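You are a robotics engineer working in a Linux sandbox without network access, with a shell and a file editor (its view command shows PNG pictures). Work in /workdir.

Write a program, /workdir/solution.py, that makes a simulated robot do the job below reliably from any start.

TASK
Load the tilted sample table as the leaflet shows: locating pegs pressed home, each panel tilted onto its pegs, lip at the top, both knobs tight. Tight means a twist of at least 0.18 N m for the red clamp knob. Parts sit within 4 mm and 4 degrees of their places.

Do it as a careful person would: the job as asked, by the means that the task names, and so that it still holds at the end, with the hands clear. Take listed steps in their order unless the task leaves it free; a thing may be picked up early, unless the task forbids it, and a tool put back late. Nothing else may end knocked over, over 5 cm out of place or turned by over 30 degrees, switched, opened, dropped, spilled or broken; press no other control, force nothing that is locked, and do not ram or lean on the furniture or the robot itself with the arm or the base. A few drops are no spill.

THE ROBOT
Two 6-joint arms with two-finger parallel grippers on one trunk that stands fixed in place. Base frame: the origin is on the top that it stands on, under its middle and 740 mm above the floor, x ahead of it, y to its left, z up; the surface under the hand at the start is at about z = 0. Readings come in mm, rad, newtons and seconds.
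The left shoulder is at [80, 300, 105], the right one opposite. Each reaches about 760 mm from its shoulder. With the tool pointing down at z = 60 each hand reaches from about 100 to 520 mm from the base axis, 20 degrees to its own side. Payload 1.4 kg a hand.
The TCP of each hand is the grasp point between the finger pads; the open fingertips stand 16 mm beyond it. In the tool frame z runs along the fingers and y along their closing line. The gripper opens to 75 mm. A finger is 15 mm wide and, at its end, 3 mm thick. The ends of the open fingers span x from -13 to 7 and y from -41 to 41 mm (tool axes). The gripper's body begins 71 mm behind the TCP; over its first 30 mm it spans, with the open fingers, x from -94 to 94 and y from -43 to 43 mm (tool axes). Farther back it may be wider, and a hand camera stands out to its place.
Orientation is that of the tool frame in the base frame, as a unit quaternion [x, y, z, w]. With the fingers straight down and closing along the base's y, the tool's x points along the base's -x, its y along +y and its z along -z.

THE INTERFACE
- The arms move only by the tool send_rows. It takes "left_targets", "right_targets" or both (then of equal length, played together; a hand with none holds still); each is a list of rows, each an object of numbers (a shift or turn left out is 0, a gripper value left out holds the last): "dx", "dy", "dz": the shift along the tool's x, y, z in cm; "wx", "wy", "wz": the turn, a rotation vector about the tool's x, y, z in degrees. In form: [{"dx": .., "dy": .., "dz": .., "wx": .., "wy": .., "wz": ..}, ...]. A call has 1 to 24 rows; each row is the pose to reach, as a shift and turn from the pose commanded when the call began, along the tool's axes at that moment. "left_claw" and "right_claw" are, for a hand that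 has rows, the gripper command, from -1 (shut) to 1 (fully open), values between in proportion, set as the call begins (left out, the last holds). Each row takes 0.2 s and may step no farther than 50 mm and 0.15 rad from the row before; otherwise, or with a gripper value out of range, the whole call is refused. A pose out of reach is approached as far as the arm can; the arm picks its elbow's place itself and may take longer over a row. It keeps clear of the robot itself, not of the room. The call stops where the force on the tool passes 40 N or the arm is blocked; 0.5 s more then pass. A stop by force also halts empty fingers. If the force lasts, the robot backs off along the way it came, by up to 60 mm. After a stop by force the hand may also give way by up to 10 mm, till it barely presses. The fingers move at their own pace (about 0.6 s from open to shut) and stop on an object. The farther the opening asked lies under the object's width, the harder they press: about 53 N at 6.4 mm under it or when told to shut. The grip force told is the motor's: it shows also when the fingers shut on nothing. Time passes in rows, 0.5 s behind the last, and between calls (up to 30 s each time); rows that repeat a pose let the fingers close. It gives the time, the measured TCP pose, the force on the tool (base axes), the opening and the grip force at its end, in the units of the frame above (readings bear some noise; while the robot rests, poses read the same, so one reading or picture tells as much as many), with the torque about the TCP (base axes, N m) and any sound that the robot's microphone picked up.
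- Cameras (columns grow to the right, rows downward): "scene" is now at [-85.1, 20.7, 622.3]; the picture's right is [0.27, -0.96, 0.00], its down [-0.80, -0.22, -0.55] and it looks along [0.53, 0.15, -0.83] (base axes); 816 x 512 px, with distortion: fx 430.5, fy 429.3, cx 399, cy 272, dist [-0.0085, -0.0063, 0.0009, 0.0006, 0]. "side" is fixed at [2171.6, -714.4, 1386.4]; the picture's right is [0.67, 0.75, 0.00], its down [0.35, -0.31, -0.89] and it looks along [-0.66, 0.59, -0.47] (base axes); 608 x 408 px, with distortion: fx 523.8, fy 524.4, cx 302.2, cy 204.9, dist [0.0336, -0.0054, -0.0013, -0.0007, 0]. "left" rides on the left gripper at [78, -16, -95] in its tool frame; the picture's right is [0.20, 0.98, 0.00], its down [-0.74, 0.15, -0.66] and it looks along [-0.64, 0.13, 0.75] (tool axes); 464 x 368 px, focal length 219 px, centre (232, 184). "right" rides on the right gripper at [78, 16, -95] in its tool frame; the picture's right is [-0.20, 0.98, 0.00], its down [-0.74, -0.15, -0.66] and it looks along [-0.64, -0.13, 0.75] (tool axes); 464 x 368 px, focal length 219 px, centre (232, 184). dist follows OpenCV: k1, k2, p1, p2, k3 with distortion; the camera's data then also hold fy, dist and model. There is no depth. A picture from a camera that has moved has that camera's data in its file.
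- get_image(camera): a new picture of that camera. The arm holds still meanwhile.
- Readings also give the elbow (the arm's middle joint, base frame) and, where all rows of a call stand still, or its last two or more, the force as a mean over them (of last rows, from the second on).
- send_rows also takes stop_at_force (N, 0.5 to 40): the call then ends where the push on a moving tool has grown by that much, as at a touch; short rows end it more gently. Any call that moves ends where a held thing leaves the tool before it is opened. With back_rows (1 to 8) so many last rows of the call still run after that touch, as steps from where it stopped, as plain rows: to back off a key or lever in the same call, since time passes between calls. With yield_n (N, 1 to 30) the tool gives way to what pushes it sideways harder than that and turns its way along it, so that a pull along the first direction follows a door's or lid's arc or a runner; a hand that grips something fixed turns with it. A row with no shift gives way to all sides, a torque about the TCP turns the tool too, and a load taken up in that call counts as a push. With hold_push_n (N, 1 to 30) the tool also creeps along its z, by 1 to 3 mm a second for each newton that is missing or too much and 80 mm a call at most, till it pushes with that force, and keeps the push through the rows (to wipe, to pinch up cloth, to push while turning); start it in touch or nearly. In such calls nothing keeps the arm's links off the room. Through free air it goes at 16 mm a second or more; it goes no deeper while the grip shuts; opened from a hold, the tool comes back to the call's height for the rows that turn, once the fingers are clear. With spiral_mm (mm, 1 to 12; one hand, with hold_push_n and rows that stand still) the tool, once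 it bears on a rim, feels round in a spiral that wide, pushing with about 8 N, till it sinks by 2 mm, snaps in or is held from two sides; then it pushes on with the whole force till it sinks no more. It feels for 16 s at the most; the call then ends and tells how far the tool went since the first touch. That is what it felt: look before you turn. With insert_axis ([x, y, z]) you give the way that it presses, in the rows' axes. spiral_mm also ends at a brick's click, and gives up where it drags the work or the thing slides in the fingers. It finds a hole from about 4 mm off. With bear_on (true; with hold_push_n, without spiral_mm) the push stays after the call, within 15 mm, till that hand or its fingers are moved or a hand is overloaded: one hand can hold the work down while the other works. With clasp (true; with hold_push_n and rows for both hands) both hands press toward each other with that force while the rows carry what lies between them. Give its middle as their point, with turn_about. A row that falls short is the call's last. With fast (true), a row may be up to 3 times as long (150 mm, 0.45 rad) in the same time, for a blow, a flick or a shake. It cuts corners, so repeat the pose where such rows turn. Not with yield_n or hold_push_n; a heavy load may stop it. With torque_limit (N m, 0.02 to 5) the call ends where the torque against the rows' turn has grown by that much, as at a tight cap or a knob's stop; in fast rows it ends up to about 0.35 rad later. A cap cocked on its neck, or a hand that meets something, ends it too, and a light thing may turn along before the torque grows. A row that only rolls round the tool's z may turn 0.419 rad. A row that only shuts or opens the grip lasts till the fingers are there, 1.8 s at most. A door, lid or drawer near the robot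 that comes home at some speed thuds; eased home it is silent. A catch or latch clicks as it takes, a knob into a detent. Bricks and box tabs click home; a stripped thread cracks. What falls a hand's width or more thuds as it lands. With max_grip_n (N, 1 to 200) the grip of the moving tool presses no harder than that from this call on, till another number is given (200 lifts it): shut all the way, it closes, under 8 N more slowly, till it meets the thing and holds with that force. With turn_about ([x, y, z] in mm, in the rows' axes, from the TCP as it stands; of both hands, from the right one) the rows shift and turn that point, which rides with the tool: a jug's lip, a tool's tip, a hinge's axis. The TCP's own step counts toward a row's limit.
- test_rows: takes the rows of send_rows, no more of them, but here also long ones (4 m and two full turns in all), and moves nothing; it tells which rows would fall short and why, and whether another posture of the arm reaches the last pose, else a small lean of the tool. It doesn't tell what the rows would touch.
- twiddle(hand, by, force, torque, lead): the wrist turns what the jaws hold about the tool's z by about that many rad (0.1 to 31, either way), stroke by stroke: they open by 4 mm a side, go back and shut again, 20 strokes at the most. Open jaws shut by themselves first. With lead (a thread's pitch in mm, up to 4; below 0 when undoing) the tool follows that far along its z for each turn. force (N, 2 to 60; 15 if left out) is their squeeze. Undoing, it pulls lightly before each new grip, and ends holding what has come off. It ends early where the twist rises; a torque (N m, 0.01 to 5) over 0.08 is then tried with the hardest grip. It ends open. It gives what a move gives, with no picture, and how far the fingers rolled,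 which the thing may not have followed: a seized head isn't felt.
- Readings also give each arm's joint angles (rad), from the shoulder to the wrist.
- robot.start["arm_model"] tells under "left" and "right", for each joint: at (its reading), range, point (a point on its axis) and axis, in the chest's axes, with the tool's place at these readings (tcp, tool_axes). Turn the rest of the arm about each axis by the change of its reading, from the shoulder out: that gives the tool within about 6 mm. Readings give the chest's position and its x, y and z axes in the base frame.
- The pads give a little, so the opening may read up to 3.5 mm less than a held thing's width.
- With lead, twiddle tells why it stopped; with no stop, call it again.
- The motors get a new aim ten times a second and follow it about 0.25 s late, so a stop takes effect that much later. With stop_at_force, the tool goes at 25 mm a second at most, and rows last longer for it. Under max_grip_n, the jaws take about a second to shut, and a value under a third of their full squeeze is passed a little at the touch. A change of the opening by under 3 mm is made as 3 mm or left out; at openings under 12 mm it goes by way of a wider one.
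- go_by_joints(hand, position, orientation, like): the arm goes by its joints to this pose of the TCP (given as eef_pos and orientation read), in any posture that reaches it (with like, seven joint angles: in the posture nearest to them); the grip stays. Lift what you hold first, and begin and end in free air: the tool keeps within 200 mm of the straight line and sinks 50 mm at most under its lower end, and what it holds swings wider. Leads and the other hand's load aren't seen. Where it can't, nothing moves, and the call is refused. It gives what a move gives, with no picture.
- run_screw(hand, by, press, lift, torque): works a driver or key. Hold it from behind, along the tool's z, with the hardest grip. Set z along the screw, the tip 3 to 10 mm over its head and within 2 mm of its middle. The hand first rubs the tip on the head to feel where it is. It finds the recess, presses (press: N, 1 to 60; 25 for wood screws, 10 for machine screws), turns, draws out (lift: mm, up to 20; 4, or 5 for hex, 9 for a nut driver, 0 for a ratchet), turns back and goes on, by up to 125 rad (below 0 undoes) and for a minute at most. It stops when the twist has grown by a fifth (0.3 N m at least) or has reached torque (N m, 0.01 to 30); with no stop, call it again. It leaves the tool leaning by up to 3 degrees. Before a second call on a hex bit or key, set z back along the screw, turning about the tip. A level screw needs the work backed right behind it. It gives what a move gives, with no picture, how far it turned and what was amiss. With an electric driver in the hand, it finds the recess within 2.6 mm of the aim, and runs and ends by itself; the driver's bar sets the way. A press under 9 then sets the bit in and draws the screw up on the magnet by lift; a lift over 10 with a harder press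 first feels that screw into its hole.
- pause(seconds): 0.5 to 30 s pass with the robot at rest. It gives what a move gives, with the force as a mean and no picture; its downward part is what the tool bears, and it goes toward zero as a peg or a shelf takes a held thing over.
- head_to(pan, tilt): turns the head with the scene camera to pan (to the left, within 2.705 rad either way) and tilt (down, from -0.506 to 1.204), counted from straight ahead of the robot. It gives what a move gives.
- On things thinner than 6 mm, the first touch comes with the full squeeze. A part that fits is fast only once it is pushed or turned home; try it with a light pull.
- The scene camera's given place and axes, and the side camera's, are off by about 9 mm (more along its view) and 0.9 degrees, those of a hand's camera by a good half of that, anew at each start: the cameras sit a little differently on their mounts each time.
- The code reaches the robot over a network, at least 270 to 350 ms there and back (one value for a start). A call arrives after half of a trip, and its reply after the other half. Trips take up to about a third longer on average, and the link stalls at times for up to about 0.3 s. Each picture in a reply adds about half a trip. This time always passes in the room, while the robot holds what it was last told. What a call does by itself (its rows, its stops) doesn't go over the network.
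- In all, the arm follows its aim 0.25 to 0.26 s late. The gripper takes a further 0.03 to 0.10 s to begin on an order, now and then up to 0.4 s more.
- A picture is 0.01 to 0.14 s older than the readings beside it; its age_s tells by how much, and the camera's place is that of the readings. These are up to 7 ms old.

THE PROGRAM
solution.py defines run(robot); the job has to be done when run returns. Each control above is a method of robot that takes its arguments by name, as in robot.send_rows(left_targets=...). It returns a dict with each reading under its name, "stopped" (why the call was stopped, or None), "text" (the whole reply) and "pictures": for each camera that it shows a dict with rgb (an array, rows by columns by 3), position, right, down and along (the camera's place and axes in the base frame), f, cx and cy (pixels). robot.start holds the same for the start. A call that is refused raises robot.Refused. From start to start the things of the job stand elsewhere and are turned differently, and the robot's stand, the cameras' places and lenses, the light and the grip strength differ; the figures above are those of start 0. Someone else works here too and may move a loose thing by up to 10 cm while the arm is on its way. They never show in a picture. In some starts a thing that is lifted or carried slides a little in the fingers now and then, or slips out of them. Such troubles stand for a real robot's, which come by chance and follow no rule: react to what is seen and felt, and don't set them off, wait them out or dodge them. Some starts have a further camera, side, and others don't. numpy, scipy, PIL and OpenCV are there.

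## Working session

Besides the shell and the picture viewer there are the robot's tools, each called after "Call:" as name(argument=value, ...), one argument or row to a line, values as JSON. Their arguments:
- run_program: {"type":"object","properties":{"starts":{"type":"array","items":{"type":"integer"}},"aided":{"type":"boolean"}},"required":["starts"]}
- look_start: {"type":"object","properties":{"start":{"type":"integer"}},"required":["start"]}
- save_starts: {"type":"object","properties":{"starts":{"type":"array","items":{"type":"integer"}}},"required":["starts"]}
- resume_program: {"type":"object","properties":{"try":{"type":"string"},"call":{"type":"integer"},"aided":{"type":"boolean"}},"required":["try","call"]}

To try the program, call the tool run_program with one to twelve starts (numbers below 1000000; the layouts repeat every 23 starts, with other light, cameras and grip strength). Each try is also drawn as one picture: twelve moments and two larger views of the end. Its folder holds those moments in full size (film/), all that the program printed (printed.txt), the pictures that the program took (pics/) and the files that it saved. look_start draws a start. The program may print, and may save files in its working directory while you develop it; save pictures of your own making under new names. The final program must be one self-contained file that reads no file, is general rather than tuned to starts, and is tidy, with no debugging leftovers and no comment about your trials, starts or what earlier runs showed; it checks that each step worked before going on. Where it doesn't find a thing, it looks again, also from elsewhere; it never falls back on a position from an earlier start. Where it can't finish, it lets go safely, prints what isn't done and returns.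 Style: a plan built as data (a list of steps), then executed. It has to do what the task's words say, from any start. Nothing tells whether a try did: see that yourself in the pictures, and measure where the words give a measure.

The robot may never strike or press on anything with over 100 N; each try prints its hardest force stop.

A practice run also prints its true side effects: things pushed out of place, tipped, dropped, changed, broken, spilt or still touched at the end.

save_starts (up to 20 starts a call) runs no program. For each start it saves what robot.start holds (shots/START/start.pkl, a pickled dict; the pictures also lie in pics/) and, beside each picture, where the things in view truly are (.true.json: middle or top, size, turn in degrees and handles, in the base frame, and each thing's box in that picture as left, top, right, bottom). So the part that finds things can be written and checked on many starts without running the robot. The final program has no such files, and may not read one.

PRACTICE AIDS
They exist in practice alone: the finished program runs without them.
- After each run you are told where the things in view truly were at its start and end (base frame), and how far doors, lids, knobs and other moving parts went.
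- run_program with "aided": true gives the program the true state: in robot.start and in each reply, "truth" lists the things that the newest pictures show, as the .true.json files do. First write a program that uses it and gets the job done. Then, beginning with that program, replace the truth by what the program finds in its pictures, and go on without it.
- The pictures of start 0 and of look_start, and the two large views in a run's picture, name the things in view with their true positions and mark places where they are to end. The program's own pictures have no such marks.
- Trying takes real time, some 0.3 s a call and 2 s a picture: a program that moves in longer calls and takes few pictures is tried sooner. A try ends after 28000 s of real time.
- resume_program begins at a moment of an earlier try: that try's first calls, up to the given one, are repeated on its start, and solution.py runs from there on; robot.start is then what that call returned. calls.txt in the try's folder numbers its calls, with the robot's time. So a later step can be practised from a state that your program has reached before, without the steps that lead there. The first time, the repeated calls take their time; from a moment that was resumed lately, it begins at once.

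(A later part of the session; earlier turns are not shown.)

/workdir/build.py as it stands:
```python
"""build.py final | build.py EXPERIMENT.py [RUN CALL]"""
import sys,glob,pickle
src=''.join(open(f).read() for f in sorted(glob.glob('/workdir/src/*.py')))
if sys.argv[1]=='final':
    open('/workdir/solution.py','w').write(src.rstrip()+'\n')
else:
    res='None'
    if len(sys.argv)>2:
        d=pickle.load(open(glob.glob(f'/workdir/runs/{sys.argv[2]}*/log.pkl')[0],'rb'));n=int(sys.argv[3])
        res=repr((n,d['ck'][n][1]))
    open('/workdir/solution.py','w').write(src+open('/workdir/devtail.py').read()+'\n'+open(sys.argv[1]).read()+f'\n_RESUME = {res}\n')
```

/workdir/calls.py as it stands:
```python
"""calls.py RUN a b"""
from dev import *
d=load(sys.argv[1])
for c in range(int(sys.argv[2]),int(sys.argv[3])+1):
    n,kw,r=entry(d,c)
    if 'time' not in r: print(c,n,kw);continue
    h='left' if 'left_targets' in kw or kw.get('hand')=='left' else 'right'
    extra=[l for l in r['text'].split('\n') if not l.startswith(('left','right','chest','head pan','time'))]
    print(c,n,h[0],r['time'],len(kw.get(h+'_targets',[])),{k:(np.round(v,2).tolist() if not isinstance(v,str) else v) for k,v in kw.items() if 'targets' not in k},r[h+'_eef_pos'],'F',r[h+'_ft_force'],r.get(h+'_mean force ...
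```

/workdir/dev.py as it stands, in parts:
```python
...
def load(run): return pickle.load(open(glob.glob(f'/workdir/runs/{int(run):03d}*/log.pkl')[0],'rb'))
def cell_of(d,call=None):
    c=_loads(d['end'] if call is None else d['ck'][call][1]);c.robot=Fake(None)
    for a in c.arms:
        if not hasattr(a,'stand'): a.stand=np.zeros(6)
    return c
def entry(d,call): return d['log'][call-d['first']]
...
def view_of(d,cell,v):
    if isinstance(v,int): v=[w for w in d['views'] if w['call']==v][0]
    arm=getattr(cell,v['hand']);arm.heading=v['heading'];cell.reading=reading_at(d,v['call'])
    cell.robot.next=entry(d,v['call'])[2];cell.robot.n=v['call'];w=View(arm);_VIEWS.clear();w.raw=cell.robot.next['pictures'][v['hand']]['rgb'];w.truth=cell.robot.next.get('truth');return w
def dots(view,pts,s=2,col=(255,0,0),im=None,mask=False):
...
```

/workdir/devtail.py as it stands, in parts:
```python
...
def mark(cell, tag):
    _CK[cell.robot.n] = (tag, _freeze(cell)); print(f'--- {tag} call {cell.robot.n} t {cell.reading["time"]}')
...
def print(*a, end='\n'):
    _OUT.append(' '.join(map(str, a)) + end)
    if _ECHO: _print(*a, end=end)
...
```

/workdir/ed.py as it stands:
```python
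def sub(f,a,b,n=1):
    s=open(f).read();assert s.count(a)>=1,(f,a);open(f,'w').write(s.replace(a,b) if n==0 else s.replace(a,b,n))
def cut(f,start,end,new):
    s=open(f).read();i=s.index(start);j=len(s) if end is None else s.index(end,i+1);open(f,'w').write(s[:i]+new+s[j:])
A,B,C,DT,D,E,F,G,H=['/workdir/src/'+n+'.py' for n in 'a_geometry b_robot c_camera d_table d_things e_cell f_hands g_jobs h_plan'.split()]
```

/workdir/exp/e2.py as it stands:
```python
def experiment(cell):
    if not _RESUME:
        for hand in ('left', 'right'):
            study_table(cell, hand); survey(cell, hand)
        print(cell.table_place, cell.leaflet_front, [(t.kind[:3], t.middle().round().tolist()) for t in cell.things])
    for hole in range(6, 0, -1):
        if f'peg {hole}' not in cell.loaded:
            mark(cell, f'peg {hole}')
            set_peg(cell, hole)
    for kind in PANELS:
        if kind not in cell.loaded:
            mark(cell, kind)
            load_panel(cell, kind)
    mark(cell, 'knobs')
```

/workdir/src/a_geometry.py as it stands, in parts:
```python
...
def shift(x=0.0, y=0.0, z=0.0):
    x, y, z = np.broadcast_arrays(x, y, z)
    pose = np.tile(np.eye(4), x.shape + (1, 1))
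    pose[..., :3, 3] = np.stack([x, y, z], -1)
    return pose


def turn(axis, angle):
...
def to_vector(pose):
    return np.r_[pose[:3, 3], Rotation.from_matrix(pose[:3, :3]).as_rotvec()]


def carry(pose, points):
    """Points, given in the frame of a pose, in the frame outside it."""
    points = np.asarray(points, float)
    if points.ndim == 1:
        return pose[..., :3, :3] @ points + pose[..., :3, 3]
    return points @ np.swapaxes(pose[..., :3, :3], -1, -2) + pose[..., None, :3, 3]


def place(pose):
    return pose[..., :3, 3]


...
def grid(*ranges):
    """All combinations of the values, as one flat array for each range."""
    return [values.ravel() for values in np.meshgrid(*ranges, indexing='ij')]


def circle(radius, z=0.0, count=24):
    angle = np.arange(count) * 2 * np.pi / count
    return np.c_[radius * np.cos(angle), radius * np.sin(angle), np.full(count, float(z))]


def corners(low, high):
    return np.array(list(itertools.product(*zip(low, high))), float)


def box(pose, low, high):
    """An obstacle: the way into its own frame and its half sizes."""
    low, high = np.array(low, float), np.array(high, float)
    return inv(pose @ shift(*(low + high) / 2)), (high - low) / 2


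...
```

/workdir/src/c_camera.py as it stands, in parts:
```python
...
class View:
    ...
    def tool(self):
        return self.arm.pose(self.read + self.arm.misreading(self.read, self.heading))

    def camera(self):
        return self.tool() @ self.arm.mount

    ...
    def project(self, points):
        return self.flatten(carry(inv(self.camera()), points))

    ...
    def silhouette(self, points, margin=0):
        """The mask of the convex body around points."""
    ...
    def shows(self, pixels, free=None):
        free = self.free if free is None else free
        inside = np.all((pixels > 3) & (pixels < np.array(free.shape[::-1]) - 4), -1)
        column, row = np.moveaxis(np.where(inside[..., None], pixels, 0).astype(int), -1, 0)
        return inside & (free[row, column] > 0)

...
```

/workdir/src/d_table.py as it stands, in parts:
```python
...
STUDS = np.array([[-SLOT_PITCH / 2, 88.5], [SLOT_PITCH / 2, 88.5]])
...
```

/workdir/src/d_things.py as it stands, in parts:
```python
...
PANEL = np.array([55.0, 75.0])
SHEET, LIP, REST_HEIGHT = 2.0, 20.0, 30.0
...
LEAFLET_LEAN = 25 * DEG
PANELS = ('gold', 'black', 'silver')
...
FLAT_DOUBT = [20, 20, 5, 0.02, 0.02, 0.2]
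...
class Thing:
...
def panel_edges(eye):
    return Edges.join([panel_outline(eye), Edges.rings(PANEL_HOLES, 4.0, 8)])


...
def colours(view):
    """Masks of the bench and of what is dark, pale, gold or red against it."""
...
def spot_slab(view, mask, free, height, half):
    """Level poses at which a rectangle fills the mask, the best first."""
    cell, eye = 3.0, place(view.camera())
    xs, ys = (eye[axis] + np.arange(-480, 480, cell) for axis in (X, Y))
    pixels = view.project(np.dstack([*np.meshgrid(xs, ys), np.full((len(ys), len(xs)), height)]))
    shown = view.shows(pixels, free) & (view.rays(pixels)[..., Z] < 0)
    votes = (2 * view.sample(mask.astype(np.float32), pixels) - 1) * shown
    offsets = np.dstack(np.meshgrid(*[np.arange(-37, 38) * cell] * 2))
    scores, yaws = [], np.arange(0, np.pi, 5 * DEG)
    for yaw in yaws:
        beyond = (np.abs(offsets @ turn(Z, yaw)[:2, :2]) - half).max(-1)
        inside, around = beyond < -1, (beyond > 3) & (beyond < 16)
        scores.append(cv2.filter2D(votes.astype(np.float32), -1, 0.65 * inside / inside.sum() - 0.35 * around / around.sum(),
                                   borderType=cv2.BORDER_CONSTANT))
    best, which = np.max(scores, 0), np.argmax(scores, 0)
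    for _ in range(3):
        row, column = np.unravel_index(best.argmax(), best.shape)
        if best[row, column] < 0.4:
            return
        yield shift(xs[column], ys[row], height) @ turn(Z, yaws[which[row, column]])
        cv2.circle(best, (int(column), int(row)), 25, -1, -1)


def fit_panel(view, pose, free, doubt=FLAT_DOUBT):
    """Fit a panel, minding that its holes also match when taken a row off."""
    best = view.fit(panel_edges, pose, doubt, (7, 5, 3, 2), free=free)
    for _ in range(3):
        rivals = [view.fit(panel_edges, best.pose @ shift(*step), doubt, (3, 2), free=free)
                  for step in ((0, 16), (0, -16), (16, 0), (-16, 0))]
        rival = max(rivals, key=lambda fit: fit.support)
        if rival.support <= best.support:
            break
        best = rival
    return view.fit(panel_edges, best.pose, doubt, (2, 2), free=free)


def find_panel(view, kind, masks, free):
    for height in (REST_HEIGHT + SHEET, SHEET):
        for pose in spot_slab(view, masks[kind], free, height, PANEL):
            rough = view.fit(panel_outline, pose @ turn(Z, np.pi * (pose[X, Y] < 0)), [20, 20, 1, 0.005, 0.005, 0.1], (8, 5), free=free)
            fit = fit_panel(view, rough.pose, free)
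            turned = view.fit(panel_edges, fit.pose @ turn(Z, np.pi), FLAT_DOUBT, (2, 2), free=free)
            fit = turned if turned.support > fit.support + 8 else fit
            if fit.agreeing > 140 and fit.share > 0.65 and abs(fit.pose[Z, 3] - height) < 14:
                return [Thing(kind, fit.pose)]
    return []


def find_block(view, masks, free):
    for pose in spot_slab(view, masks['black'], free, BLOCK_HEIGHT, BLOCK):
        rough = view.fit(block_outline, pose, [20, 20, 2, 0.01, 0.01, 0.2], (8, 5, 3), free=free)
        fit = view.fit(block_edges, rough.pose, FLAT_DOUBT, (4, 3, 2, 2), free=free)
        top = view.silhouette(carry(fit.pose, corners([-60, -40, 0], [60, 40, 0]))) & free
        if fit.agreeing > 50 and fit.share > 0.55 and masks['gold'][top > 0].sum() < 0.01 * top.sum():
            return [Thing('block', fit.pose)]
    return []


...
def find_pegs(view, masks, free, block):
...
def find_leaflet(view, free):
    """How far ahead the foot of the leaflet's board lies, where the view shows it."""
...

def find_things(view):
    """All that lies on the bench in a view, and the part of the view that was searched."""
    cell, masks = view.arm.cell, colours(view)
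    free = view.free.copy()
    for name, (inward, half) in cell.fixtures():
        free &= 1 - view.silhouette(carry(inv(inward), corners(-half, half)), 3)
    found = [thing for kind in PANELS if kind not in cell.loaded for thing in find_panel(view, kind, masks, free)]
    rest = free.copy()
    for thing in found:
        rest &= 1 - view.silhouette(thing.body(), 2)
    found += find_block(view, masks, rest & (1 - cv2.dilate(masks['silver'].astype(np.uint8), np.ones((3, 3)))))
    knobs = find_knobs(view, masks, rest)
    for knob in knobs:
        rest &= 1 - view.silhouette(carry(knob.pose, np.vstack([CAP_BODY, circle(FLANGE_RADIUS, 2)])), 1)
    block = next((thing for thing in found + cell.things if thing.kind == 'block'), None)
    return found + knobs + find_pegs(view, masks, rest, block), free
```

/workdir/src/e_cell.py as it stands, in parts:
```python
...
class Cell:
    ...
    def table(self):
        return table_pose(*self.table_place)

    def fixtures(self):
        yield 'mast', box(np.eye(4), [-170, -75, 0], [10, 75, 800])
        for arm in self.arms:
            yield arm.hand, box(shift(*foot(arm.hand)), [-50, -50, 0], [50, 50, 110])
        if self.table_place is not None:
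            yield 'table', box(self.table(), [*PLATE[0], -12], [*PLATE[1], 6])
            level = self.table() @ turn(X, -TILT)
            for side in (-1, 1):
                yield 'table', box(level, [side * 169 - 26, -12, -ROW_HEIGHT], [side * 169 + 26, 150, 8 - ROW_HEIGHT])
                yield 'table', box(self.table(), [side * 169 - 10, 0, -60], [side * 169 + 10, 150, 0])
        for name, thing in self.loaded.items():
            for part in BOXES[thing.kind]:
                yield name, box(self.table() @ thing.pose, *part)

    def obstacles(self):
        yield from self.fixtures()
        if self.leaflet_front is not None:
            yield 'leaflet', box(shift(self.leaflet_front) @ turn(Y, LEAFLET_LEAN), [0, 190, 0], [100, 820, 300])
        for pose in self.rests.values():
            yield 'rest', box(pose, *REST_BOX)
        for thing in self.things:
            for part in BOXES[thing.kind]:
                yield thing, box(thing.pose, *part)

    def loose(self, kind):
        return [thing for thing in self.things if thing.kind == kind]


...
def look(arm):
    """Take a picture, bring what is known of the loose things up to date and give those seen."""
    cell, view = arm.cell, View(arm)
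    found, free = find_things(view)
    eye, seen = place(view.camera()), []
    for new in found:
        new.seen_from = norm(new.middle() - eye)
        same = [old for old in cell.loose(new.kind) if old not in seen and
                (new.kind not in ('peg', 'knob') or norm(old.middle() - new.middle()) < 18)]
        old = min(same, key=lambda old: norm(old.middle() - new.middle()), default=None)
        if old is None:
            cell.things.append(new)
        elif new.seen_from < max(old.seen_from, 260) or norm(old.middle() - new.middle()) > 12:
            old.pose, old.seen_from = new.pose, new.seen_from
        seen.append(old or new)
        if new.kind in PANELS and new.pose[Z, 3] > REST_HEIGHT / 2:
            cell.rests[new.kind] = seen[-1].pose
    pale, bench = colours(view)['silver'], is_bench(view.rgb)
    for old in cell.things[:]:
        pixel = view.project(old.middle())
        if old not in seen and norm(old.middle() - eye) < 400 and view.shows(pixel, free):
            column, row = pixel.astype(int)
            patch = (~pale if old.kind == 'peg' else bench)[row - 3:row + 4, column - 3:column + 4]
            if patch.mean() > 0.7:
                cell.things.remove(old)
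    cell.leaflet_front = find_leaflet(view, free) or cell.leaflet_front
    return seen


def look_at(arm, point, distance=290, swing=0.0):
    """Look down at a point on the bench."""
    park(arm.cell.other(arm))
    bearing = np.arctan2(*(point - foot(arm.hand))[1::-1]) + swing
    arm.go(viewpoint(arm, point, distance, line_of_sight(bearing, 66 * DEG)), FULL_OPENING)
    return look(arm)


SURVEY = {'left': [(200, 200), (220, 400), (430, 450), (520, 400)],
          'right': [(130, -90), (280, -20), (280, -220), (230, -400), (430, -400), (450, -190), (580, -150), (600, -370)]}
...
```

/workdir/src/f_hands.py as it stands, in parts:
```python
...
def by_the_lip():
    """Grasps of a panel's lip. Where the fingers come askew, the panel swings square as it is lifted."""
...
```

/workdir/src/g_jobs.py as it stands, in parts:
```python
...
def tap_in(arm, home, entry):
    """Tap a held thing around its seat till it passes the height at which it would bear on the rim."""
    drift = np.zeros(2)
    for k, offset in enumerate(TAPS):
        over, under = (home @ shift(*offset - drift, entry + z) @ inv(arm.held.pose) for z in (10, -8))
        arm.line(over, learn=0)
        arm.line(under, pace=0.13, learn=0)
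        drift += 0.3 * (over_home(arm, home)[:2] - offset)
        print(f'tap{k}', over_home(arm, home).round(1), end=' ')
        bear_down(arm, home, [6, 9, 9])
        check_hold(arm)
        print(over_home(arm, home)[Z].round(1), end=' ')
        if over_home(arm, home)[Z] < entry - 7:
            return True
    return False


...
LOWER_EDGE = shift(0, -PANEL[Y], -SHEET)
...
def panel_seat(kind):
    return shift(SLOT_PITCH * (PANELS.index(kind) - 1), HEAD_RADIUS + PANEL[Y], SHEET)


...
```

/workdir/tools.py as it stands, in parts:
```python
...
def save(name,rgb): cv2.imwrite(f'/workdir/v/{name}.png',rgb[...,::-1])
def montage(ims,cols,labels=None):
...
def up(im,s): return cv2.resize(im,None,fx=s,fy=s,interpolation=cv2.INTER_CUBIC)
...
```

View /workdir/v/a.png

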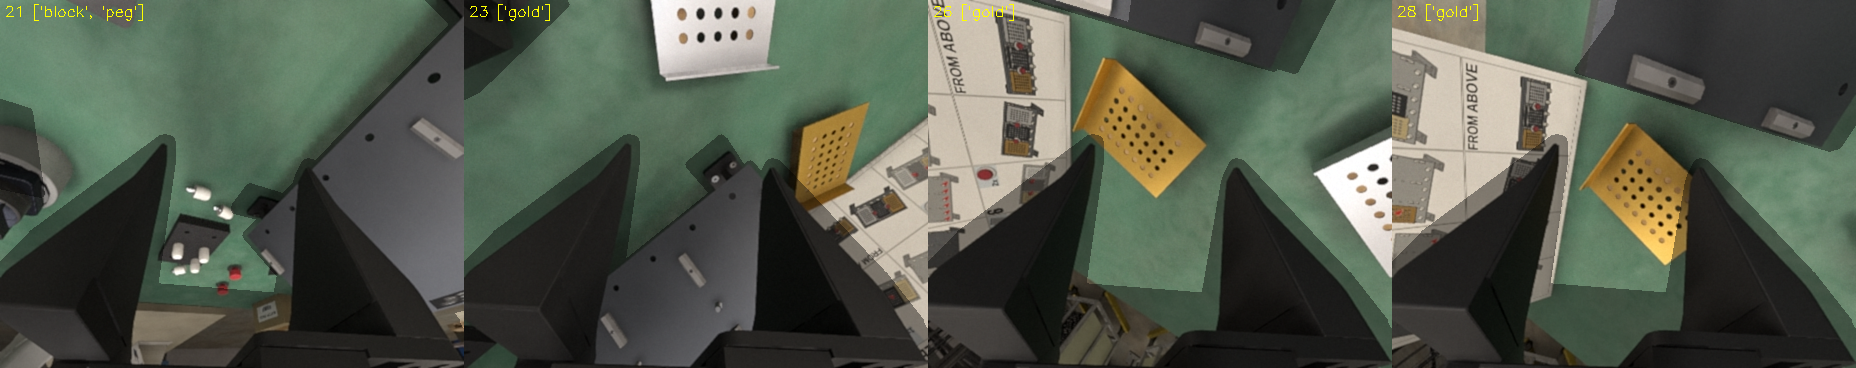

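```bash
cd /workdir && export OMP_NUM_THREADS=1 && cat > t1.py <<'E'
from ed import *
sub(G,"[Z] < entry - 7:","[Z] < entry - 5.5:")
sub(E,"""        if self.leaflet_front is not None:
            yield 'leaflet', box(shift(self.leaflet_front) @ turn(Y, LEAFLET_LEAN), [0, 190, 0], [100, 820, 300])
""","")
sub(E,"""        for name, thing in self.loaded.items():
""","""        if self.leaflet_front is not None:
            yield 'leaflet', box(shift(self.leaflet_front) @ turn(Y, LEAFLET_LEAN), [0, 190, 0], [100, 820, 300])
        for name, thing in self.loaded.items():
""")
sub(E,"""    cell.leaflet_front = find_leaflet(view, free) or cell.leaflet_front
""","")
sub(E,"""    found, free = find_things(view)
""","""    cell.leaflet_front = find_leaflet(view, uncovered(view, 'leaflet')) or cell.leaflet_front
    free = uncovered(view)
    found = find_things(view, free)
""")
cut(D,"def find_things(","    found = [thing for kind",'''def uncovered(view, but=None):
    """The part of a view that the fixtures do not fill."""
    free = view.free.copy()
    for name, (inward, half) in view.arm.cell.fixtures():
        if name != but:
            free &= 1 - view.silhouette(carry(inv(inward), corners(-half, half)), 3)
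    return free


def find_things(view, free):
    """All that lies on the bench in the free part of a view."""
    cell, masks = view.arm.cell, colours(view)
''')
sub(D,"find_pegs(view, masks, rest, block), free","find_pegs(view, masks, rest, block)")
sub(D,"np.arange(-480, 480, cell)","np.arange(-420, 420, cell)")
sub(E,"'left': [(200, 200), (220, 400), (430, 450), (520, 400)]","'left': [(200, 200), (220, 380), (140, 470), (430, 450), (520, 400)]")
open(E,'a').write('''STOCK = {'block': 1, 'peg': 6, 'knob': 2, **dict.fromkeys(PANELS, 1)}


def search(cell, found, near=(300, 0)):
    """Look over the bench, outward from a spot and from two sides, till found() holds."""
    spots = np.c_[tuple(grid(np.arange(130, 700, 130.0), np.arange(-520, 600, 130.0)))]
    spots = np.vstack([near, spots[np.argsort(norm(spots - near, axis=-1))]])
    for (swing, distance), (x, y) in itertools.product(((0.5, 290), (-0.8, 240)), spots):
        if found():
            return True
        try:
            look_at(cell.left if y > 60 else cell.right, np.array([x, y, 15.0]), distance, swing)
        except Setback:
            continue
    return bool(found())


def take_stock(cell):
    """Search on for whatever the survey has not shown."""
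    search(cell, lambda: all(len(cell.loose(kind)) >= count for kind, count in STOCK.items()))


''')
sub('exp/e2.py',"        print(cell.table_place","        mark(cell, 'stock'); take_stock(cell)\n        print(cell.table_place")
E
python3 t1.py; tail -c 1500 src/e_cell.py | head -20; python3 build.py exp/e2.py
```

```text
ng=0.0):
    """Look down at a point on the bench."""
    park(arm.cell.other(arm))
    bearing = np.arctan2(*(point - foot(arm.hand))[1::-1]) + swing
    arm.go(viewpoint(arm, point, distance, line_of_sight(bearing, 66 * DEG)), FULL_OPENING)
    return look(arm)


SURVEY = {'left': [(200, 200), (220, 380), (140, 470), (430, 450), (520, 400)],
          'right': [(130, -90), (280, -20), (280, -220), (230, -400), (430, -400), (450, -190), (580, -150), (600, -370)]}


def survey(cell, hand):
    """Look over an arm's side of the bench."""
    for x, y in SURVEY[hand]:
        look_at(getattr(cell, hand), np.array([x, y, 15.0]))


STOCK = {'block': 1, 'peg': 6, 'knob': 2, **dict.fromkeys(PANELS, 1)}
```

Call:
run_program(
  starts=[0],
)

```text
start 0: the program ran to its end; ended at 506 s after 252 calls; force stops 0; side effects: none; picture: runs/027_start0/film.png
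truly, at the start (base frame, mm): silver sample panel middle [152.0, 460.0, 41.0], turned -122.0 degrees; gold sample panel middle [440.0, 510.0, 41.0], turned -112.0 degrees; black sample panel middle [523.0, -87.0, 41.0], turned -61.0 degrees; white locating peg middle [220.0, 33.0, 10.0], turned -3.0 degrees; white locating peg middle [277.0, 3.0, 10.0], turned -16.0 degrees; white locating peg middle [238.0, -120.0, 25.0], turned -90.0 degrees; white locating peg middle [292.0, -120.0, 25.0], turned -90.0 degrees; white locating peg middle [277.0, -253.0, 10.0], turned 42.0 degrees; white locating peg middle [292.0, -172.0, 25.0], turned -90.0 degrees; red clamp knob middle [417.0, -219.0, 13.0], turned -47.0 degrees; red clamp knob middle [435.0, -332.0, 13.0], turned -76.0 degrees; peg block middle [265.0, -120.0, 10.0], turned -90.0 degrees; panel rest middle [152.0, 460.0, 15.0], turned -122.0 degrees; panel rest middle [523.0, -87.0, 15.0], turned -61.0 degrees; panel rest middle [440.0, 510.0, 15.0], turned -112.0 degrees; batch tag carton middle [700.0, -435.0, 45.0], turned -101.0 degrees
truly, at the end (base frame, mm): silver sample panel middle [152.0, 460.0, 41.0], turned -122.0 degrees; gold sample panel middle [440.0, 510.0, 41.0], turned -112.0 degrees; black sample panel middle [523.0, -87.0, 41.0], turned -61.0 degrees; white locating peg middle [328.0, 295.0, 67.0], turned -70.0 degrees; white locating peg middle [328.0, 231.0, 67.0], turned -90.0 degrees; white locating peg middle [329.0, 105.0, 67.0], turned -97.0 degrees; white locating peg middle [329.0, 169.0, 67.0], turned -69.0 degrees; white locating peg middle [328.0, 357.0, 67.0], turned -45.0 degrees; white locating peg middle [329.0, 43.0, 67.0], turned -68.0 degrees; red clamp knob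 middle [417.0, -219.0, 13.0], turned -47.0 degrees; red clamp knob middle [435.0, -332.0, 13.0], turned -76.0 degrees; panel rest middle [440.0, 510.0, 15.0], turned -112.0 degrees; leaflet middle [674.0, 615.0, 133.0], turned -88.0 degrees; panel rest middle [152.0, 460.0, 15.0], turned -122.0 degrees; peg block middle [265.0, -120.0, 10.0], turned -90.0 degrees

  File "solution.py", line 1350, in take_panel
    best, way = approach(arm, panel, grasp)
                ~~~~~~~~^^^^^^^^^^^^^^^^^^^
  File "solution.py", line 1331, in approach
    raise Setback(f'the {thing.kind} is not where it was seen')
<run_path>.Setback: the gold is not where it was seen


calls 252 pictures 51 cpu 36.0
```

```bash
cd /workdir; cat runs/027*/out.txt | cut -c1-400
```

```text
--- stock call 64 t 137.9
[334.71 201.34  -0.  ] 580.0 [('blo', [267.0, -118.0, 19.0]), ('peg', [230.0, 36.0, 9.0]), ('peg', [239.0, -117.0, 31.0]), ('gol', [443.0, 513.0, 30.0]), ('sil', [152.0, 461.0, 33.0]), ('kno', [419.0, -217.0, 17.0]), ('peg', [285.0, -246.0, 9.0]), ('peg', [294.0, -170.0, 31.0]), ('peg', [294.0, -118.0, 31.0]), ('peg', [286.0, 4.0, 9.0]), ('kno', [437.0, -329.0, 17.0]), ('bla', [526.0, -85.0, 30.0]
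--- peg 6 call 64 t 137.9
in hand [0.78 0.3  0.41 0.  ] table 88 0.89 [-0.59 -0.14 -0.16]
tap0 [ 0.5 -0.4  8.4] 4.1 18 [ 1.2 -1.1 -3. ] snap right [ 2.1 -0.9 -2.7]
--- peg 5 call 82 t 170.9
in hand [0.7  0.34 0.3  0.  ] table 104 0.81 [-0.55 -0.12  0.87]
tap0 [ 0.5 -0.2  9.2] 6.4 18 [ 0.8 -1.9  0. ]  25 [ 0.9 -2.7 -6.2] snap right [ 2.4 -1.3 -3.7]
--- peg 4 call 98 t 199.7
in hand [1.44 0.28 1.19 0.  ] table 118 0.89 [-0.11 -0.03  0.53]
tap0 [ 0.6 -0.1  9.2] 6.1 18 [ 0.9 -2.3 -5.2] snap right [ 2.4 -1.1 -4.1]
--- peg 3 call 115 t 230.4
handover 46 0.9583333333333334 [ 6.05 -0.62 -1.9 ]
in hand [ 0.92 -0.44 -0.22 -0.  ] table 138 0.83 [1.12 1.47 0.57]
tap0 [-3.3 -0.3 10.3] 11.0 tap1 [-1.7  0.1 10.7] 11.2 tap2 [-1.1  0.1 10.6] 11.2 tap3 [-1.1 -0.8 10.4] 11.0 tap4 [-2.1 -0.4 10.1] 11.1 tap5 [1.4 0.6 7.4] 6.6 18 [1.8 0.7 2.5]  25 [ 1.9  1.  -3.2] snap left [ 1.9  1.  -2.9]
--- peg 2 call 163 t 324.5
handover 46 0.9583333333333334 [ 5.76 -0.27 -2.07]
in hand [ 1.05 -0.4   0.57  0.  ] table 75 0.82 [1.41 0.04 1.83]
tap0 [-3.4  3.3  9.4] 10.3 tap1 [-1.6  1.7  9.5] 10.4 tap2 [2.  1.  6.8] 5.3 18 [2.5 2.8 0.8]  25 [ 1.2  3.7 -4.8] snap left [ 2.   1.7 -3.8]
--- peg 1 call 199 t 402.8
handover 47 0.9791666666666666 [ 5.58 -0.48 -1.74]
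in hand [ 1.07 -0.37  0.21  0.  ] table 58 0.81 [-0.66 -0.46 -0.74]
tap0 [-4.5  1.2 11.1] 12.6 tap1 [-2.5  1.2 11.5] 12.6 tap2 [1.1 0.7 7.4] 5.7 18 [1.2 1.4 3. ]  25 [ 1.2  1.  -1.7] snap left [ 1.2  0.9 -1.1]
--- gold call 250 t 501.8
Traceback (most recent call last):
  File "solution.py", line 1694, in run
    experiment(cell)
    ~~~~~~~~~~^^^^^^
  File "solution.py", line 1716, in experiment
    load_panel(cell, kind)
    ~~~~~~~~~~^^^^^^^^^^^^
  File "solution.py", line 1628, in load_panel
    take_panel(*option)
    ~~~~~~~~~~^^^^^^^^^
  File "solution.py", line 1350, in take_panel
    best, way = approach(arm, panel, grasp)
                ~~~~~~~~^^^^^^^^^^^^^^^^^^^
  File "solution.py", line 1331, in approach
    raise Setback(f'the {thing.kind} is not where it was seen')
<run_path>.Setback: the gold is not where it was seen
```

```bash
cd /workdir && export OMP_NUM_THREADS=1 && cat > t2.py <<'E'
from dev import *
d=load(27);c=cell_of(d,250);ims=[];lab=[]
v=d['views'][-1]
w=view_of(d,c,v);free=uncovered(w);found=find_things(w,free)
im=w.raw.copy();im[free==0]=im[free==0]*0.6
g=c.loose('gold')[0]
ims.append(dots(w,carry(g.pose,panel_edges(carry(inv(g.pose),place(w.camera()))).points),im=up(im,2)))
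m=colours(w)
ims.append(up((m['gold']*255).astype(np.uint8)[...,None].repeat(3,2),2))
for pose in spot_slab(w, m['gold'], free, 32, PANEL):
        rough = w.fit(panel_outline, pose @ turn(Z, np.pi * (pose[X, Y] < 0)), [20, 20, 1, 0.005, 0.005, 0.1], (8, 5), free=free)
        fit = fit_panel(w, rough.pose, free);print(v['call'],place(pose),to_vector(fit.pose),fit.agreeing,fit.share)
fit=fit_panel(w,g.pose,free);print(to_vector(fit.pose),fit.agreeing,fit.share)
save('a',montage(ims,2))
E
python3 t2.py
```

```text
252 [447.04 507.54  32.  ] [447.48 508.77  28.33   0.     0.01  -1.95] 109 0.3263473053892216
[440.13 511.79  28.56   0.     0.    -1.95] 317 0.9814241486068112
```

View /workdir/v/a.png

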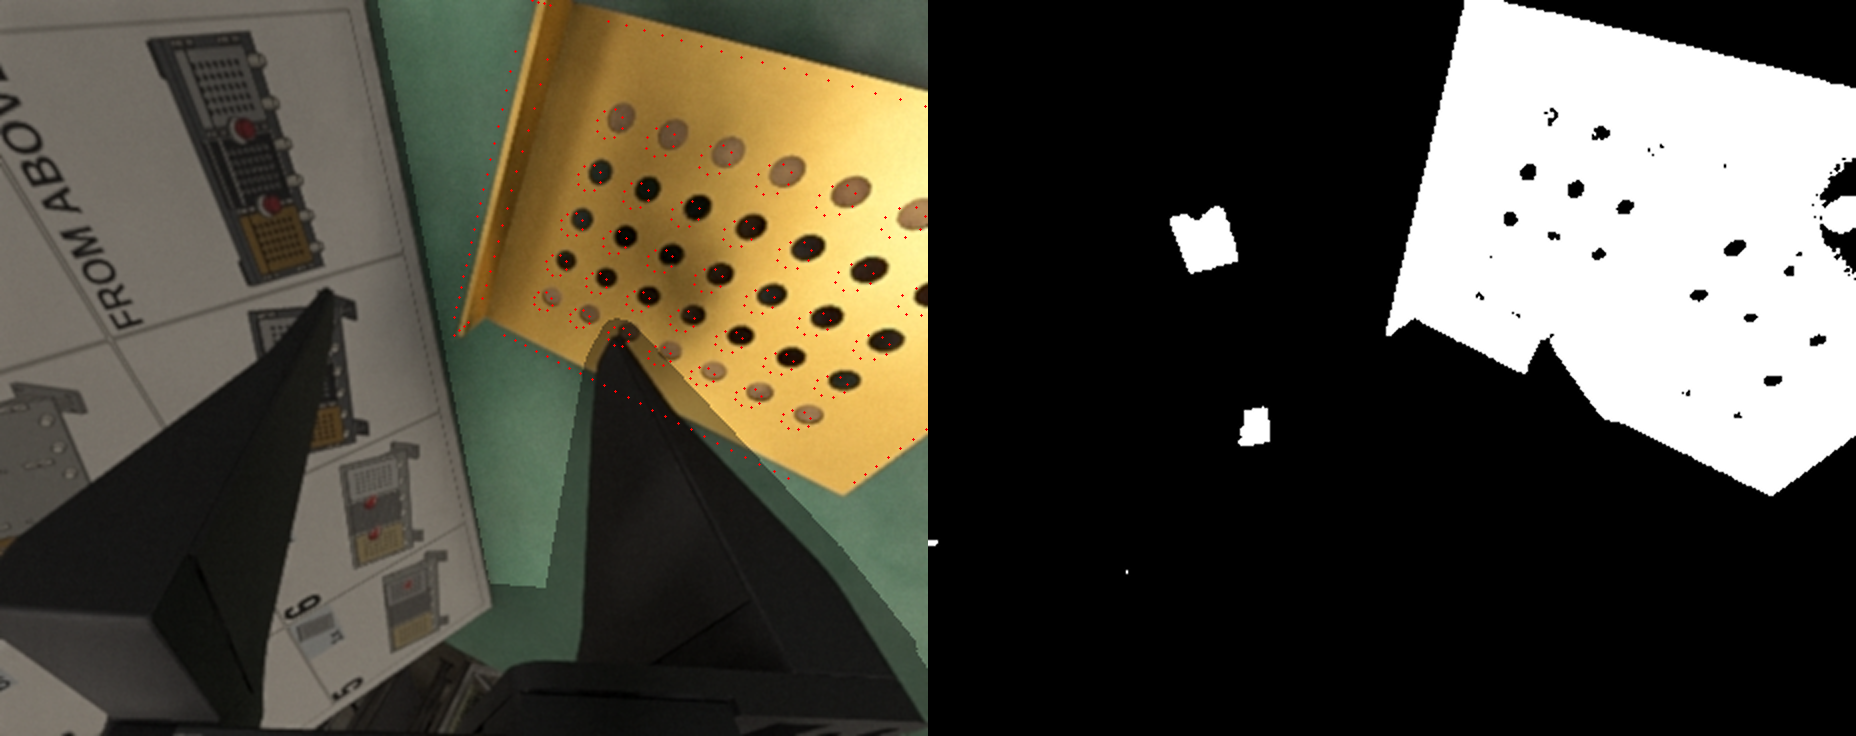

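```bash
cd /workdir && export OMP_NUM_THREADS=1 && cat > t1.py <<'E'
from ed import *
cut(D,"def fit_panel(","def find_block(",'''def fit_panel(view, pose, free, doubt=FLAT_DOUBT):
    """Fit a panel, minding that its holes also match when taken a row off."""
    best = view.fit(panel_edges, pose, doubt, (7, 5, 3, 2), free=free)
    for _ in range(3):
        steps = circle(16, count=4) if best.share > 0.6 else circle(8, count=6)
        rivals = [view.fit(panel_edges, best.pose @ shift(*step), doubt, (5, 3, 2), free=free) for step in steps]
        rival = max(rivals, key=lambda fit: fit.support)
        if rival.support <= best.support + 2:
            break
        best = rival
    return view.fit(panel_edges, best.pose, doubt, (2, 2), free=free)


def panel_guesses(view, kind, masks, free):
    """Where a panel was last seen, then where its colour shows, on a rest or on the bench."""
    yield from (panel.pose for panel in view.arm.cell.loose(kind))
    for height in (REST_HEIGHT + SHEET, SHEET):
        for pose in spot_slab(view, masks[kind], free, height, PANEL):
            yield view.fit(panel_outline, pose @ turn(Z, np.pi * (pose[X, Y] < 0)), [20, 20, 1, 0.005, 0.005, 0.1],
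                           (8, 5), free=free).pose


def find_panel(view, kind, masks, free):
    for guess in panel_guesses(view, kind, masks, free):
        fit = fit_panel(view, guess, free)
        turned = view.fit(panel_edges, fit.pose @ turn(Z, np.pi), FLAT_DOUBT, (2, 2), free=free)
        fit = turned if turned.support > fit.support + 8 else fit
        if fit.agreeing > 140 and fit.share > 0.65 and abs(fit.pose[Z, 3] - guess[Z, 3]) < 14:
            return [Thing(kind, fit.pose)]
    return []


''')
E
python3 t1.py; python3 t2.py; python3 build.py exp/e2.py 027 250
```

```text
252 [447.04 507.54  32.  ] [440.13 511.79  28.56   0.     0.    -1.95] 316 0.978328173374613
[440.13 511.79  28.56   0.     0.    -1.95] 317 0.9814241486068112
```

Call:
resume_program(
  try="027_start0",
  call=250,
)

```text
start 0: the program ran to its end; ended at 659 s after 92 calls; force stops 0; side effects: none; picture: runs/028_start0/film.png
truly, at the start (base frame, mm): silver sample panel middle [152.0, 460.0, 41.0], turned -122.0 degrees; gold sample panel middle [440.0, 510.0, 41.0], turned -112.0 degrees; black sample panel middle [523.0, -87.0, 41.0], turned -61.0 degrees; white locating peg middle [220.0, 33.0, 10.0], turned -3.0 degrees; white locating peg middle [277.0, 3.0, 10.0], turned -16.0 degrees; white locating peg middle [238.0, -120.0, 25.0], turned -90.0 degrees; white locating peg middle [292.0, -120.0, 25.0], turned -90.0 degrees; white locating peg middle [277.0, -253.0, 10.0], turned 42.0 degrees; white locating peg middle [292.0, -172.0, 25.0], turned -90.0 degrees; red clamp knob middle [417.0, -219.0, 13.0], turned -47.0 degrees; red clamp knob middle [435.0, -332.0, 13.0], turned -76.0 degrees; peg block middle [265.0, -120.0, 10.0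], turned -90.0 degrees; panel rest middle [152.0, 460.0, 15.0], turned -122.0 degrees; panel rest middle [523.0, -87.0, 15.0], turned -61.0 degrees; panel rest middle [440.0, 510.0, 15.0], turned -112.0 degrees; batch tag carton middle [700.0, -435.0, 45.0], turned -101.0 degrees
truly, at the end (base frame, mm): silver sample panel middle [218.0, 58.0, 11.0], turned -96.0 degrees; gold sample panel middle [382.0, 324.0, 133.0], turned -90.0 degrees; black sample panel middle [382.0, 200.0, 133.0], turned -90.0 degrees; white locating peg middle [328.0, 295.0, 67.0], turned -70.0 degrees; white locating peg middle [328.0, 231.0, 67.0], turned -90.0 degrees; white locating peg middle [329.0, 105.0, 67.0], turned -96.0 degrees; white locating peg middle [329.0, 169.0, 67.0], turned -69.0 degrees; white locating peg middle [328.0, 357.0, 67.0], turned -45.0 degrees; white locating peg middle [329.0, 43.0, 67.0], turned -68.0 degrees; red clamp knob middle [417.0, -219.0, 13.0], turned -47.0 degrees; red clamp knob middle [435.0, -332.0, 13.0], turned -76.0 degrees; panel rest middle [524.0, -86.0, 15.0], turned -61.0 degrees; peg block middle [265.0, -120.0, 10.0], turned -90.0 degrees
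 -3, 12) [ 2.12 -0.43  5.72 11.98 -1.12 -0.08]
held 75 0.24 [-0.19 -0.85  1.81  2.56 -2.13  0.45]
table 6 0.27 [-0.22 -0.45  0.42]
(-4, -2, -2) [  3.76 -10.19  12.87  -3.97  -1.67  -0.25]
held 134 0.44 [-0.75 -0.7   3.1   0.18  1.74 -0.44]
table 11 0.3 [ 0.6  -0.   -0.14]
--- knobs call 342 t 658.6

calls 342 pictures 24 cpu 6.6
```

```bash
cd /workdir; cat runs/028*/out.txt | cut -c1-400
```

```text
--- gold call 250 t 501.8
lip [1, 2, 1, 6] [-1.09  0.54  2.19] w 7.8 4.6 1.7 1.2 1.2
held 312 0.99 [0.08 1.02 0.06 0.23 0.24 0.2 ]
held 236 0.74 [-0.77 -0.14 -3.   -0.28  3.33  0.01]
table 10 1.0 [0.   1.08 1.14]
(7, 12, 12) [-0.38  7.37 13.1  12.3   0.24 -0.05]
held 241 0.76 [ 0.01  0.01  0.2   0.09 -0.01  0.04]
table 11 1.0 [-0.47  1.34  0.67]
(7, -3, 12) [-0.24  4.21 -2.83 11.5   0.24  0.09]
held 245 0.77 [ 0.07 -0.32  1.51 -1.04  0.07  0.04]
table 20 0.95 [0.16 1.24 0.62]
(-4, -3, 12) [-1.31  0.85 -1.78 12.78  0.52 -0.3 ]
held 239 0.76 [ 0.23 -0.11  0.87 -0.64 -0.01  0.17]
table 18 0.95 [-0.06  1.04  0.85]
(-4, -2, -2) [-0.06 -0.94  2.14 -1.47  0.08  0.03]
held 315 0.99 [-0.06  0.42 -1.43  1.12  0.3  -0.1 ]
table 22 0.81 [0.78 0.94 0.43]
--- black call 279 t 547.3
lip [2, 4, 1, 6] [ 0.16 -0.2  -0.42] w 6.4 4.1 1.7 0.9 0.9
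held 247 0.76 [ 0.77 -0.65 -2.83  0.5   0.14  0.29]
held 206 0.64 [ 0.13 -0.25 -0.08 -0.34 -0.31  0.25]
table 0 0.0 [ 0.  0. -0.]
(7, 12, 12) [-0.41  5.04  8.27 12.25  0.24  0.54]
held 237 0.74 [ 0.17  0.05  0.24  0.05 -0.   -0.09]
table 6 0.86 [-0.48 -1.26  0.55]
(7, -3, 12) [ 0.19  5.96 -1.68 11.91  0.38  0.4 ]
held 256 0.8 [ 0.17 -0.05  0.53 -0.23  0.   -0.03]
table 10 0.83 [-0.61 -0.71 -0.77]
(-4, -3, 12) [-0.65 -0.25 -2.74 12.61  0.08 -0.35]
held 253 0.8 [ 0.31 -0.24  0.94 -0.79 -0.06  0.32]
table 14 1.0 [ 0.03 -0.17  0.07]
(-4, -2, -2) [ 1.19 -2.51  1.67 -1.66  0.23  0.14]
held 265 0.83 [-0.32  0.38 -1.18  1.15  0.11 -0.37]
table 16 0.84 [-0.7  -0.51 -0.41]
--- silver call 313 t 606.9
lip [2, 1, 1, 0] [-0.97 -0.62 -0.9 ] w 1.7 1.7 1.7 1.4 1.4
held 315 0.99 [-1.66  1.04  0.39  0.1   0.24  0.15]
held 242 0.77 [-0.04 -0.08  0.23 -0.05 -0.19  0.12]
table 16 0.46 [ 0.02  0.45 -0.57]
(7, 12, 12) [-1.41 -0.07 14.86 10.32 -0.57 -0.89]
held 213 0.69 [ 0.31 -0.65  3.5  -2.18  1.67  0.05]
table 21 0.64 [ 1.55  0.48 -0.43]
(7, -3, 12) [ 0.65  0.13  5.84 10.36 -0.95 -0.87]
held 78 0.25 [-0.06 -0.97  0.88  2.33 -3.07  0.42]
table 13 0.5 [ 0.46  0.49 -0.47]
(-4, -3, 12) [ 2.12 -0.43  5.72 11.98 -1.12 -0.08]
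held 75 0.24 [-0.19 -0.85  1.81  2.56 -2.13  0.45]
table 6 0.27 [-0.22 -0.45  0.42]
(-4, -2, -2) [  3.76 -10.19  12.87  -3.97  -1.67  -0.25]
held 134 0.44 [-0.75 -0.7   3.1   0.18  1.74 -0.44]
table 11 0.3 [ 0.6  -0.   -0.14]
--- knobs call 342 t 658.6
```

```bash
cd /workdir && export OMP_NUM_THREADS=1 && cat > t2.py <<'E'
from dev import *
d=load(28);vs=d['views']
sel=[vs[i] for i in (2,3,6,7,10,14,15,17,18,19,20,22)]
ims=[entry(d,v['call'])[2]['pictures'][v['hand']]['rgb'] for v in sel]
save('a',montage(ims,4,[f"{v['call']}{v['hand'][0]}" for v in sel]))
E
python3 t2.py; python3 calls.py 28 318 342 | cut -c1-220
```

```text
318 send_rows l 620.7 4 {'left_claw': -0.36} [219.7, 427.4, 76.4] F [2.6, 3.3, 0.9]  w 24.1 []
319 send_rows l 622.3 4 {} [218.4, 422.6, 57.1] F [-0.4, 1.4, 1.6]  w 24.1 []
320 send_rows l 624.9 3 {'max_grip_n': 15, 'left_claw': -1.0} [218.6, 421.4, 55.1] F [0.2, 0.3, 1.7] [-0.08, 0.56, 1.32] w 1.7 []
321 send_rows l 626.3 3 {} [217.1, 422.7, 55.7] F [4.2, 0.9, 1.6]  w 1.7 []
322 send_rows l 627.7 3 {} [217.8, 423.5, 56.3] F [-0.1, -2.0, -3.9]  w 1.7 []
323 send_rows l 629.1 3 {'max_grip_n': 200, 'left_claw': -1.0} [217.8, 423.7, 56.3] F [0.6, -0.1, -2.9] [0.4, -0.25, -2.98] w 1.4 []
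324 send_rows l 630.9 5 {} [223.4, 430.0, 99.7] F [-0.5, -1.2, -3.7]  w 1.4 []
325 get_image {'camera': 'left'}
326 send_rows l 637.0 20 {} [375.1, 76.2, 239.2] F [2.1, -0.5, 3.9]  w 1.4 []
327 get_image {'camera': 'left'}
328 send_rows l 639.6 6 {} [382.5, 75.0, 222.1] F [-3.3, -0.1, 4.9]  w 1.4 []
329 send_rows l 640.9 2 {} [384.7, 75.1, 219.7] F [-6.1, 3.5, 1.9]  w 1.7 []
330 send_rows l 642.1 2 {} [385.5, 75.4, 219.4] F [-4.5, 2.0, 3.6]  w 1.7 []
331 send_rows l 643.4 2 {} [385.8, 75.5, 219.1] F [-4.3, 0.5, 2.8]  w 1.7 []
332 get_image {'camera': 'left'}
333 send_rows l 646.1 7 {} [392.3, 74.2, 213.2] F [-4.1, -0.4, 7.1]  w 3.2 []
334 get_image {'camera': 'left'}
335 send_rows l 648.3 4 {} [387.2, 74.0, 214.5] F [1.7, -0.1, 7.5]  w 3.2 []
336 get_image {'camera': 'left'}
337 send_rows l 652.3 13 {} [411.3, 71.9, 191.4] F [-7.7, 2.7, 1.9]  w 2.6 []
338 get_image {'camera': 'left'}
339 send_rows l 655.0 3 {'max_grip_n': 200, 'left_claw': -0.52} [401.4, 69.1, 190.3] F [-0.6, 0.3, 0.6] [0.14, 0.33, 0.95] w 17.7 []
340 send_rows l 656.8 5 {} [375.2, 90.7, 229.1] F [-0.6, -0.9, -3.3]  w 17.7 []
341 send_rows l 658.6 3 {'max_grip_n': 200, 'left_claw': 1.0} [374.5, 90.5, 231.1] F [0.0, -1.5, -2.4] [0.09, -0.7, -2.91] w 74.5 []
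342 get_image {'camera': 'left'}
```

View /workdir/v/a.png

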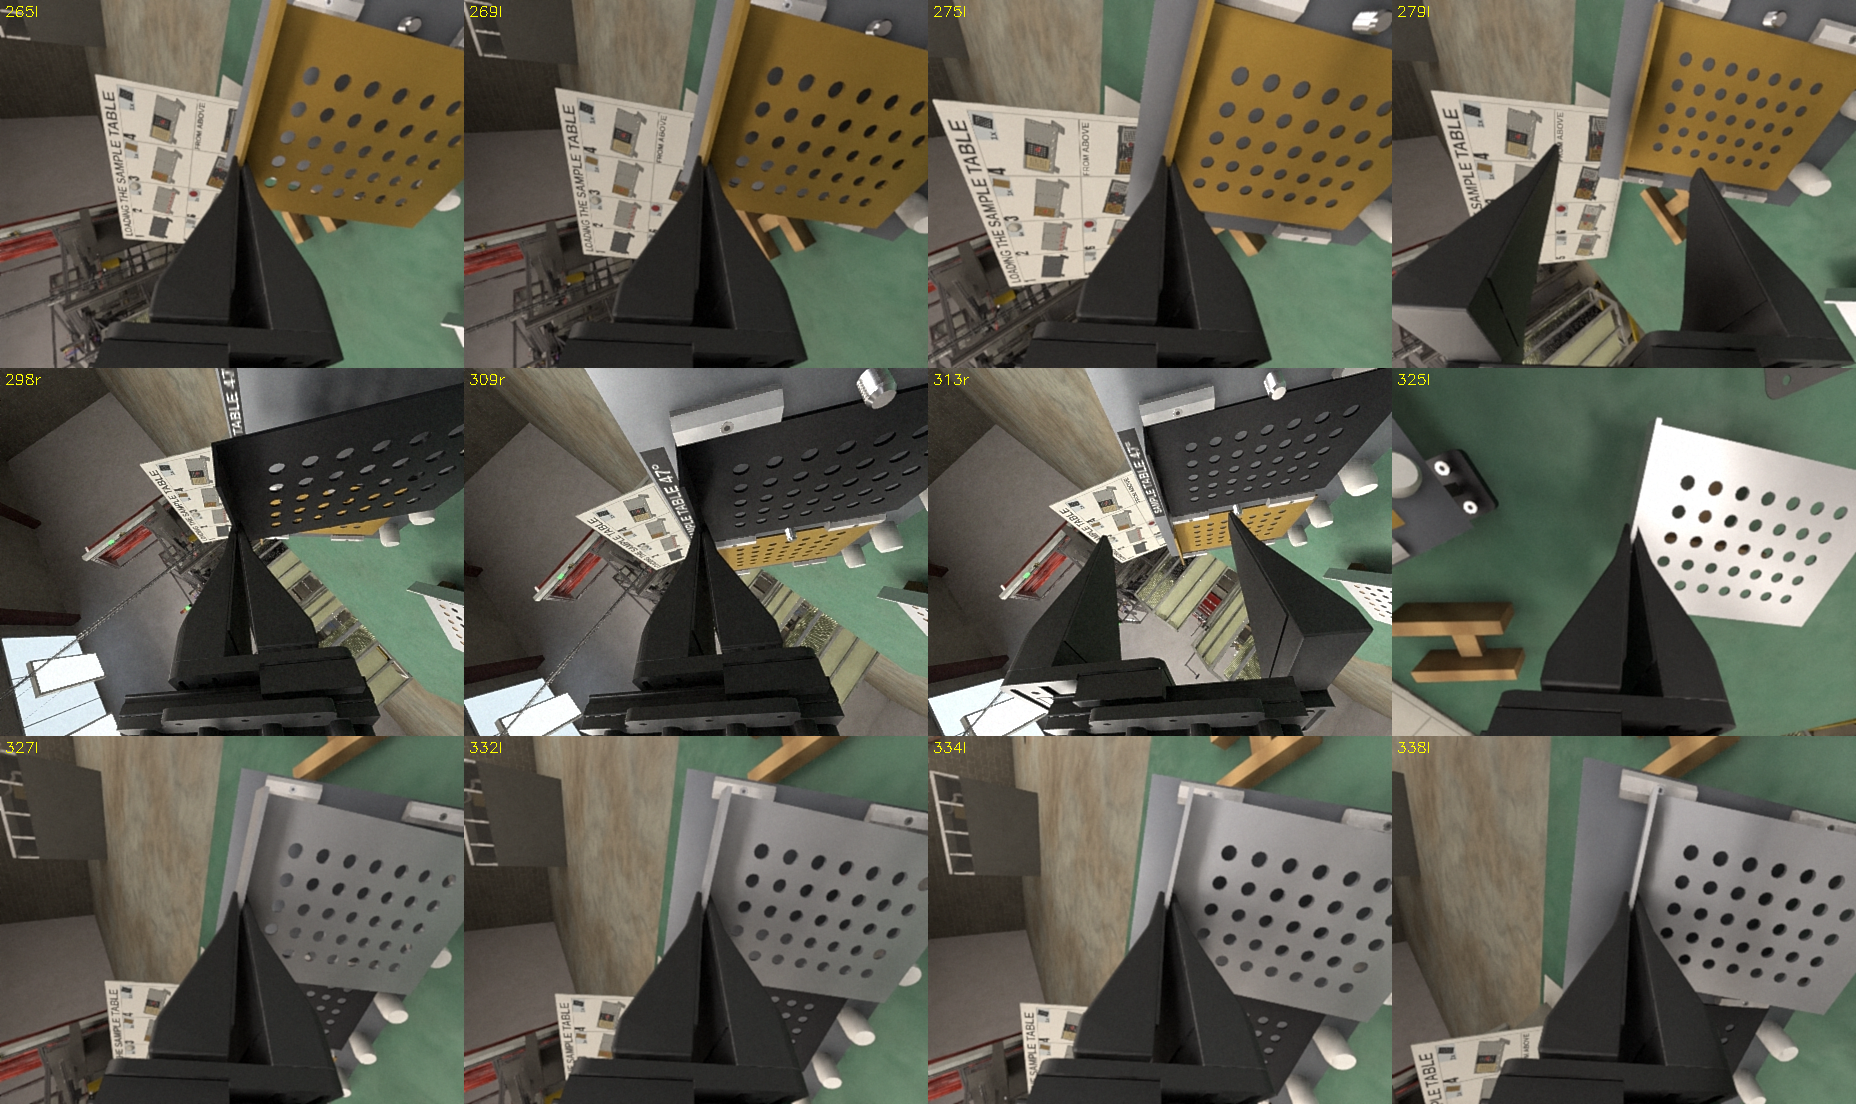

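```bash
cd /workdir && export OMP_NUM_THREADS=1 && cat > t2.py <<'E'
from dev import *
ims=[];lab=[]
for run,ck in ((27,64),(28,250)):
  d=load(run);c=cell_of(d,ck);c.loaded={}
  for v in d['views']:
    w=view_of(d,c,v)
    for s in STUDS:
        p=carry(c.table(),[*s,8]);px=w.project(p);dist=carry(inv(w.camera()),p)[2]
        if 30<dist<(150 if run==27 else 125) and w.shows(px):
            f=w.fit(table_edges,c.table(),[3,3,3,.01,.01,.01],(5,3,2,2));T=f.pose if f.share>.6 else c.table()
            x,y=px.astype(int);S=5
            im=dots(w,carry(T@shift(*s),np.vstack([circle(4,0,12),circle(4,14,12)])),s=S)
            im=np.pad(im,((25*S,25*S),(25*S,25*S),(0,0)))[y*S:(y+50)*S,x*S:(x+50)*S]
            ims.append(im);lab.append(f"{v['call']} {s[0]:.0f} {f.agreeing}")
save('a',montage(ims[:21],7,lab))
d=load(28);c=cell_of(d,313);a=c.left;c.reading=entry(d,326)[2]
w=view_of(d,c,327);g=by_the_lip();P=inv(g.square[np.ravel_multi_index((2,1,1,0),(5,6,2,10))])@shift(-1.7,1,.4)
print(to_vector(inv(c.table()@panel_seat('silver')@LOWER_EDGE)@w.tool()@P@LOWER_EDGE)*[1,1,1,57,57,57])
for n in (328,329,330):
    c.reading=entry(d,n)[2];print(to_vector(inv(c.table()@panel_seat('silver')@LOWER_EDGE)@a.pose()@P@LOWER_EDGE)*[1,1,1,57,57,57])
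E
python3 t2.py
```

```text
[-3.4   9.16 33.08 10.93  0.79 -0.99]
[-3.5   1.26 17.27 10.44 -0.07 -1.22]
[-3.28  0.23 14.25 10.3  -0.28 -1.18]
[-3.51  0.81 13.7  10.32 -0.27 -1.07]
```

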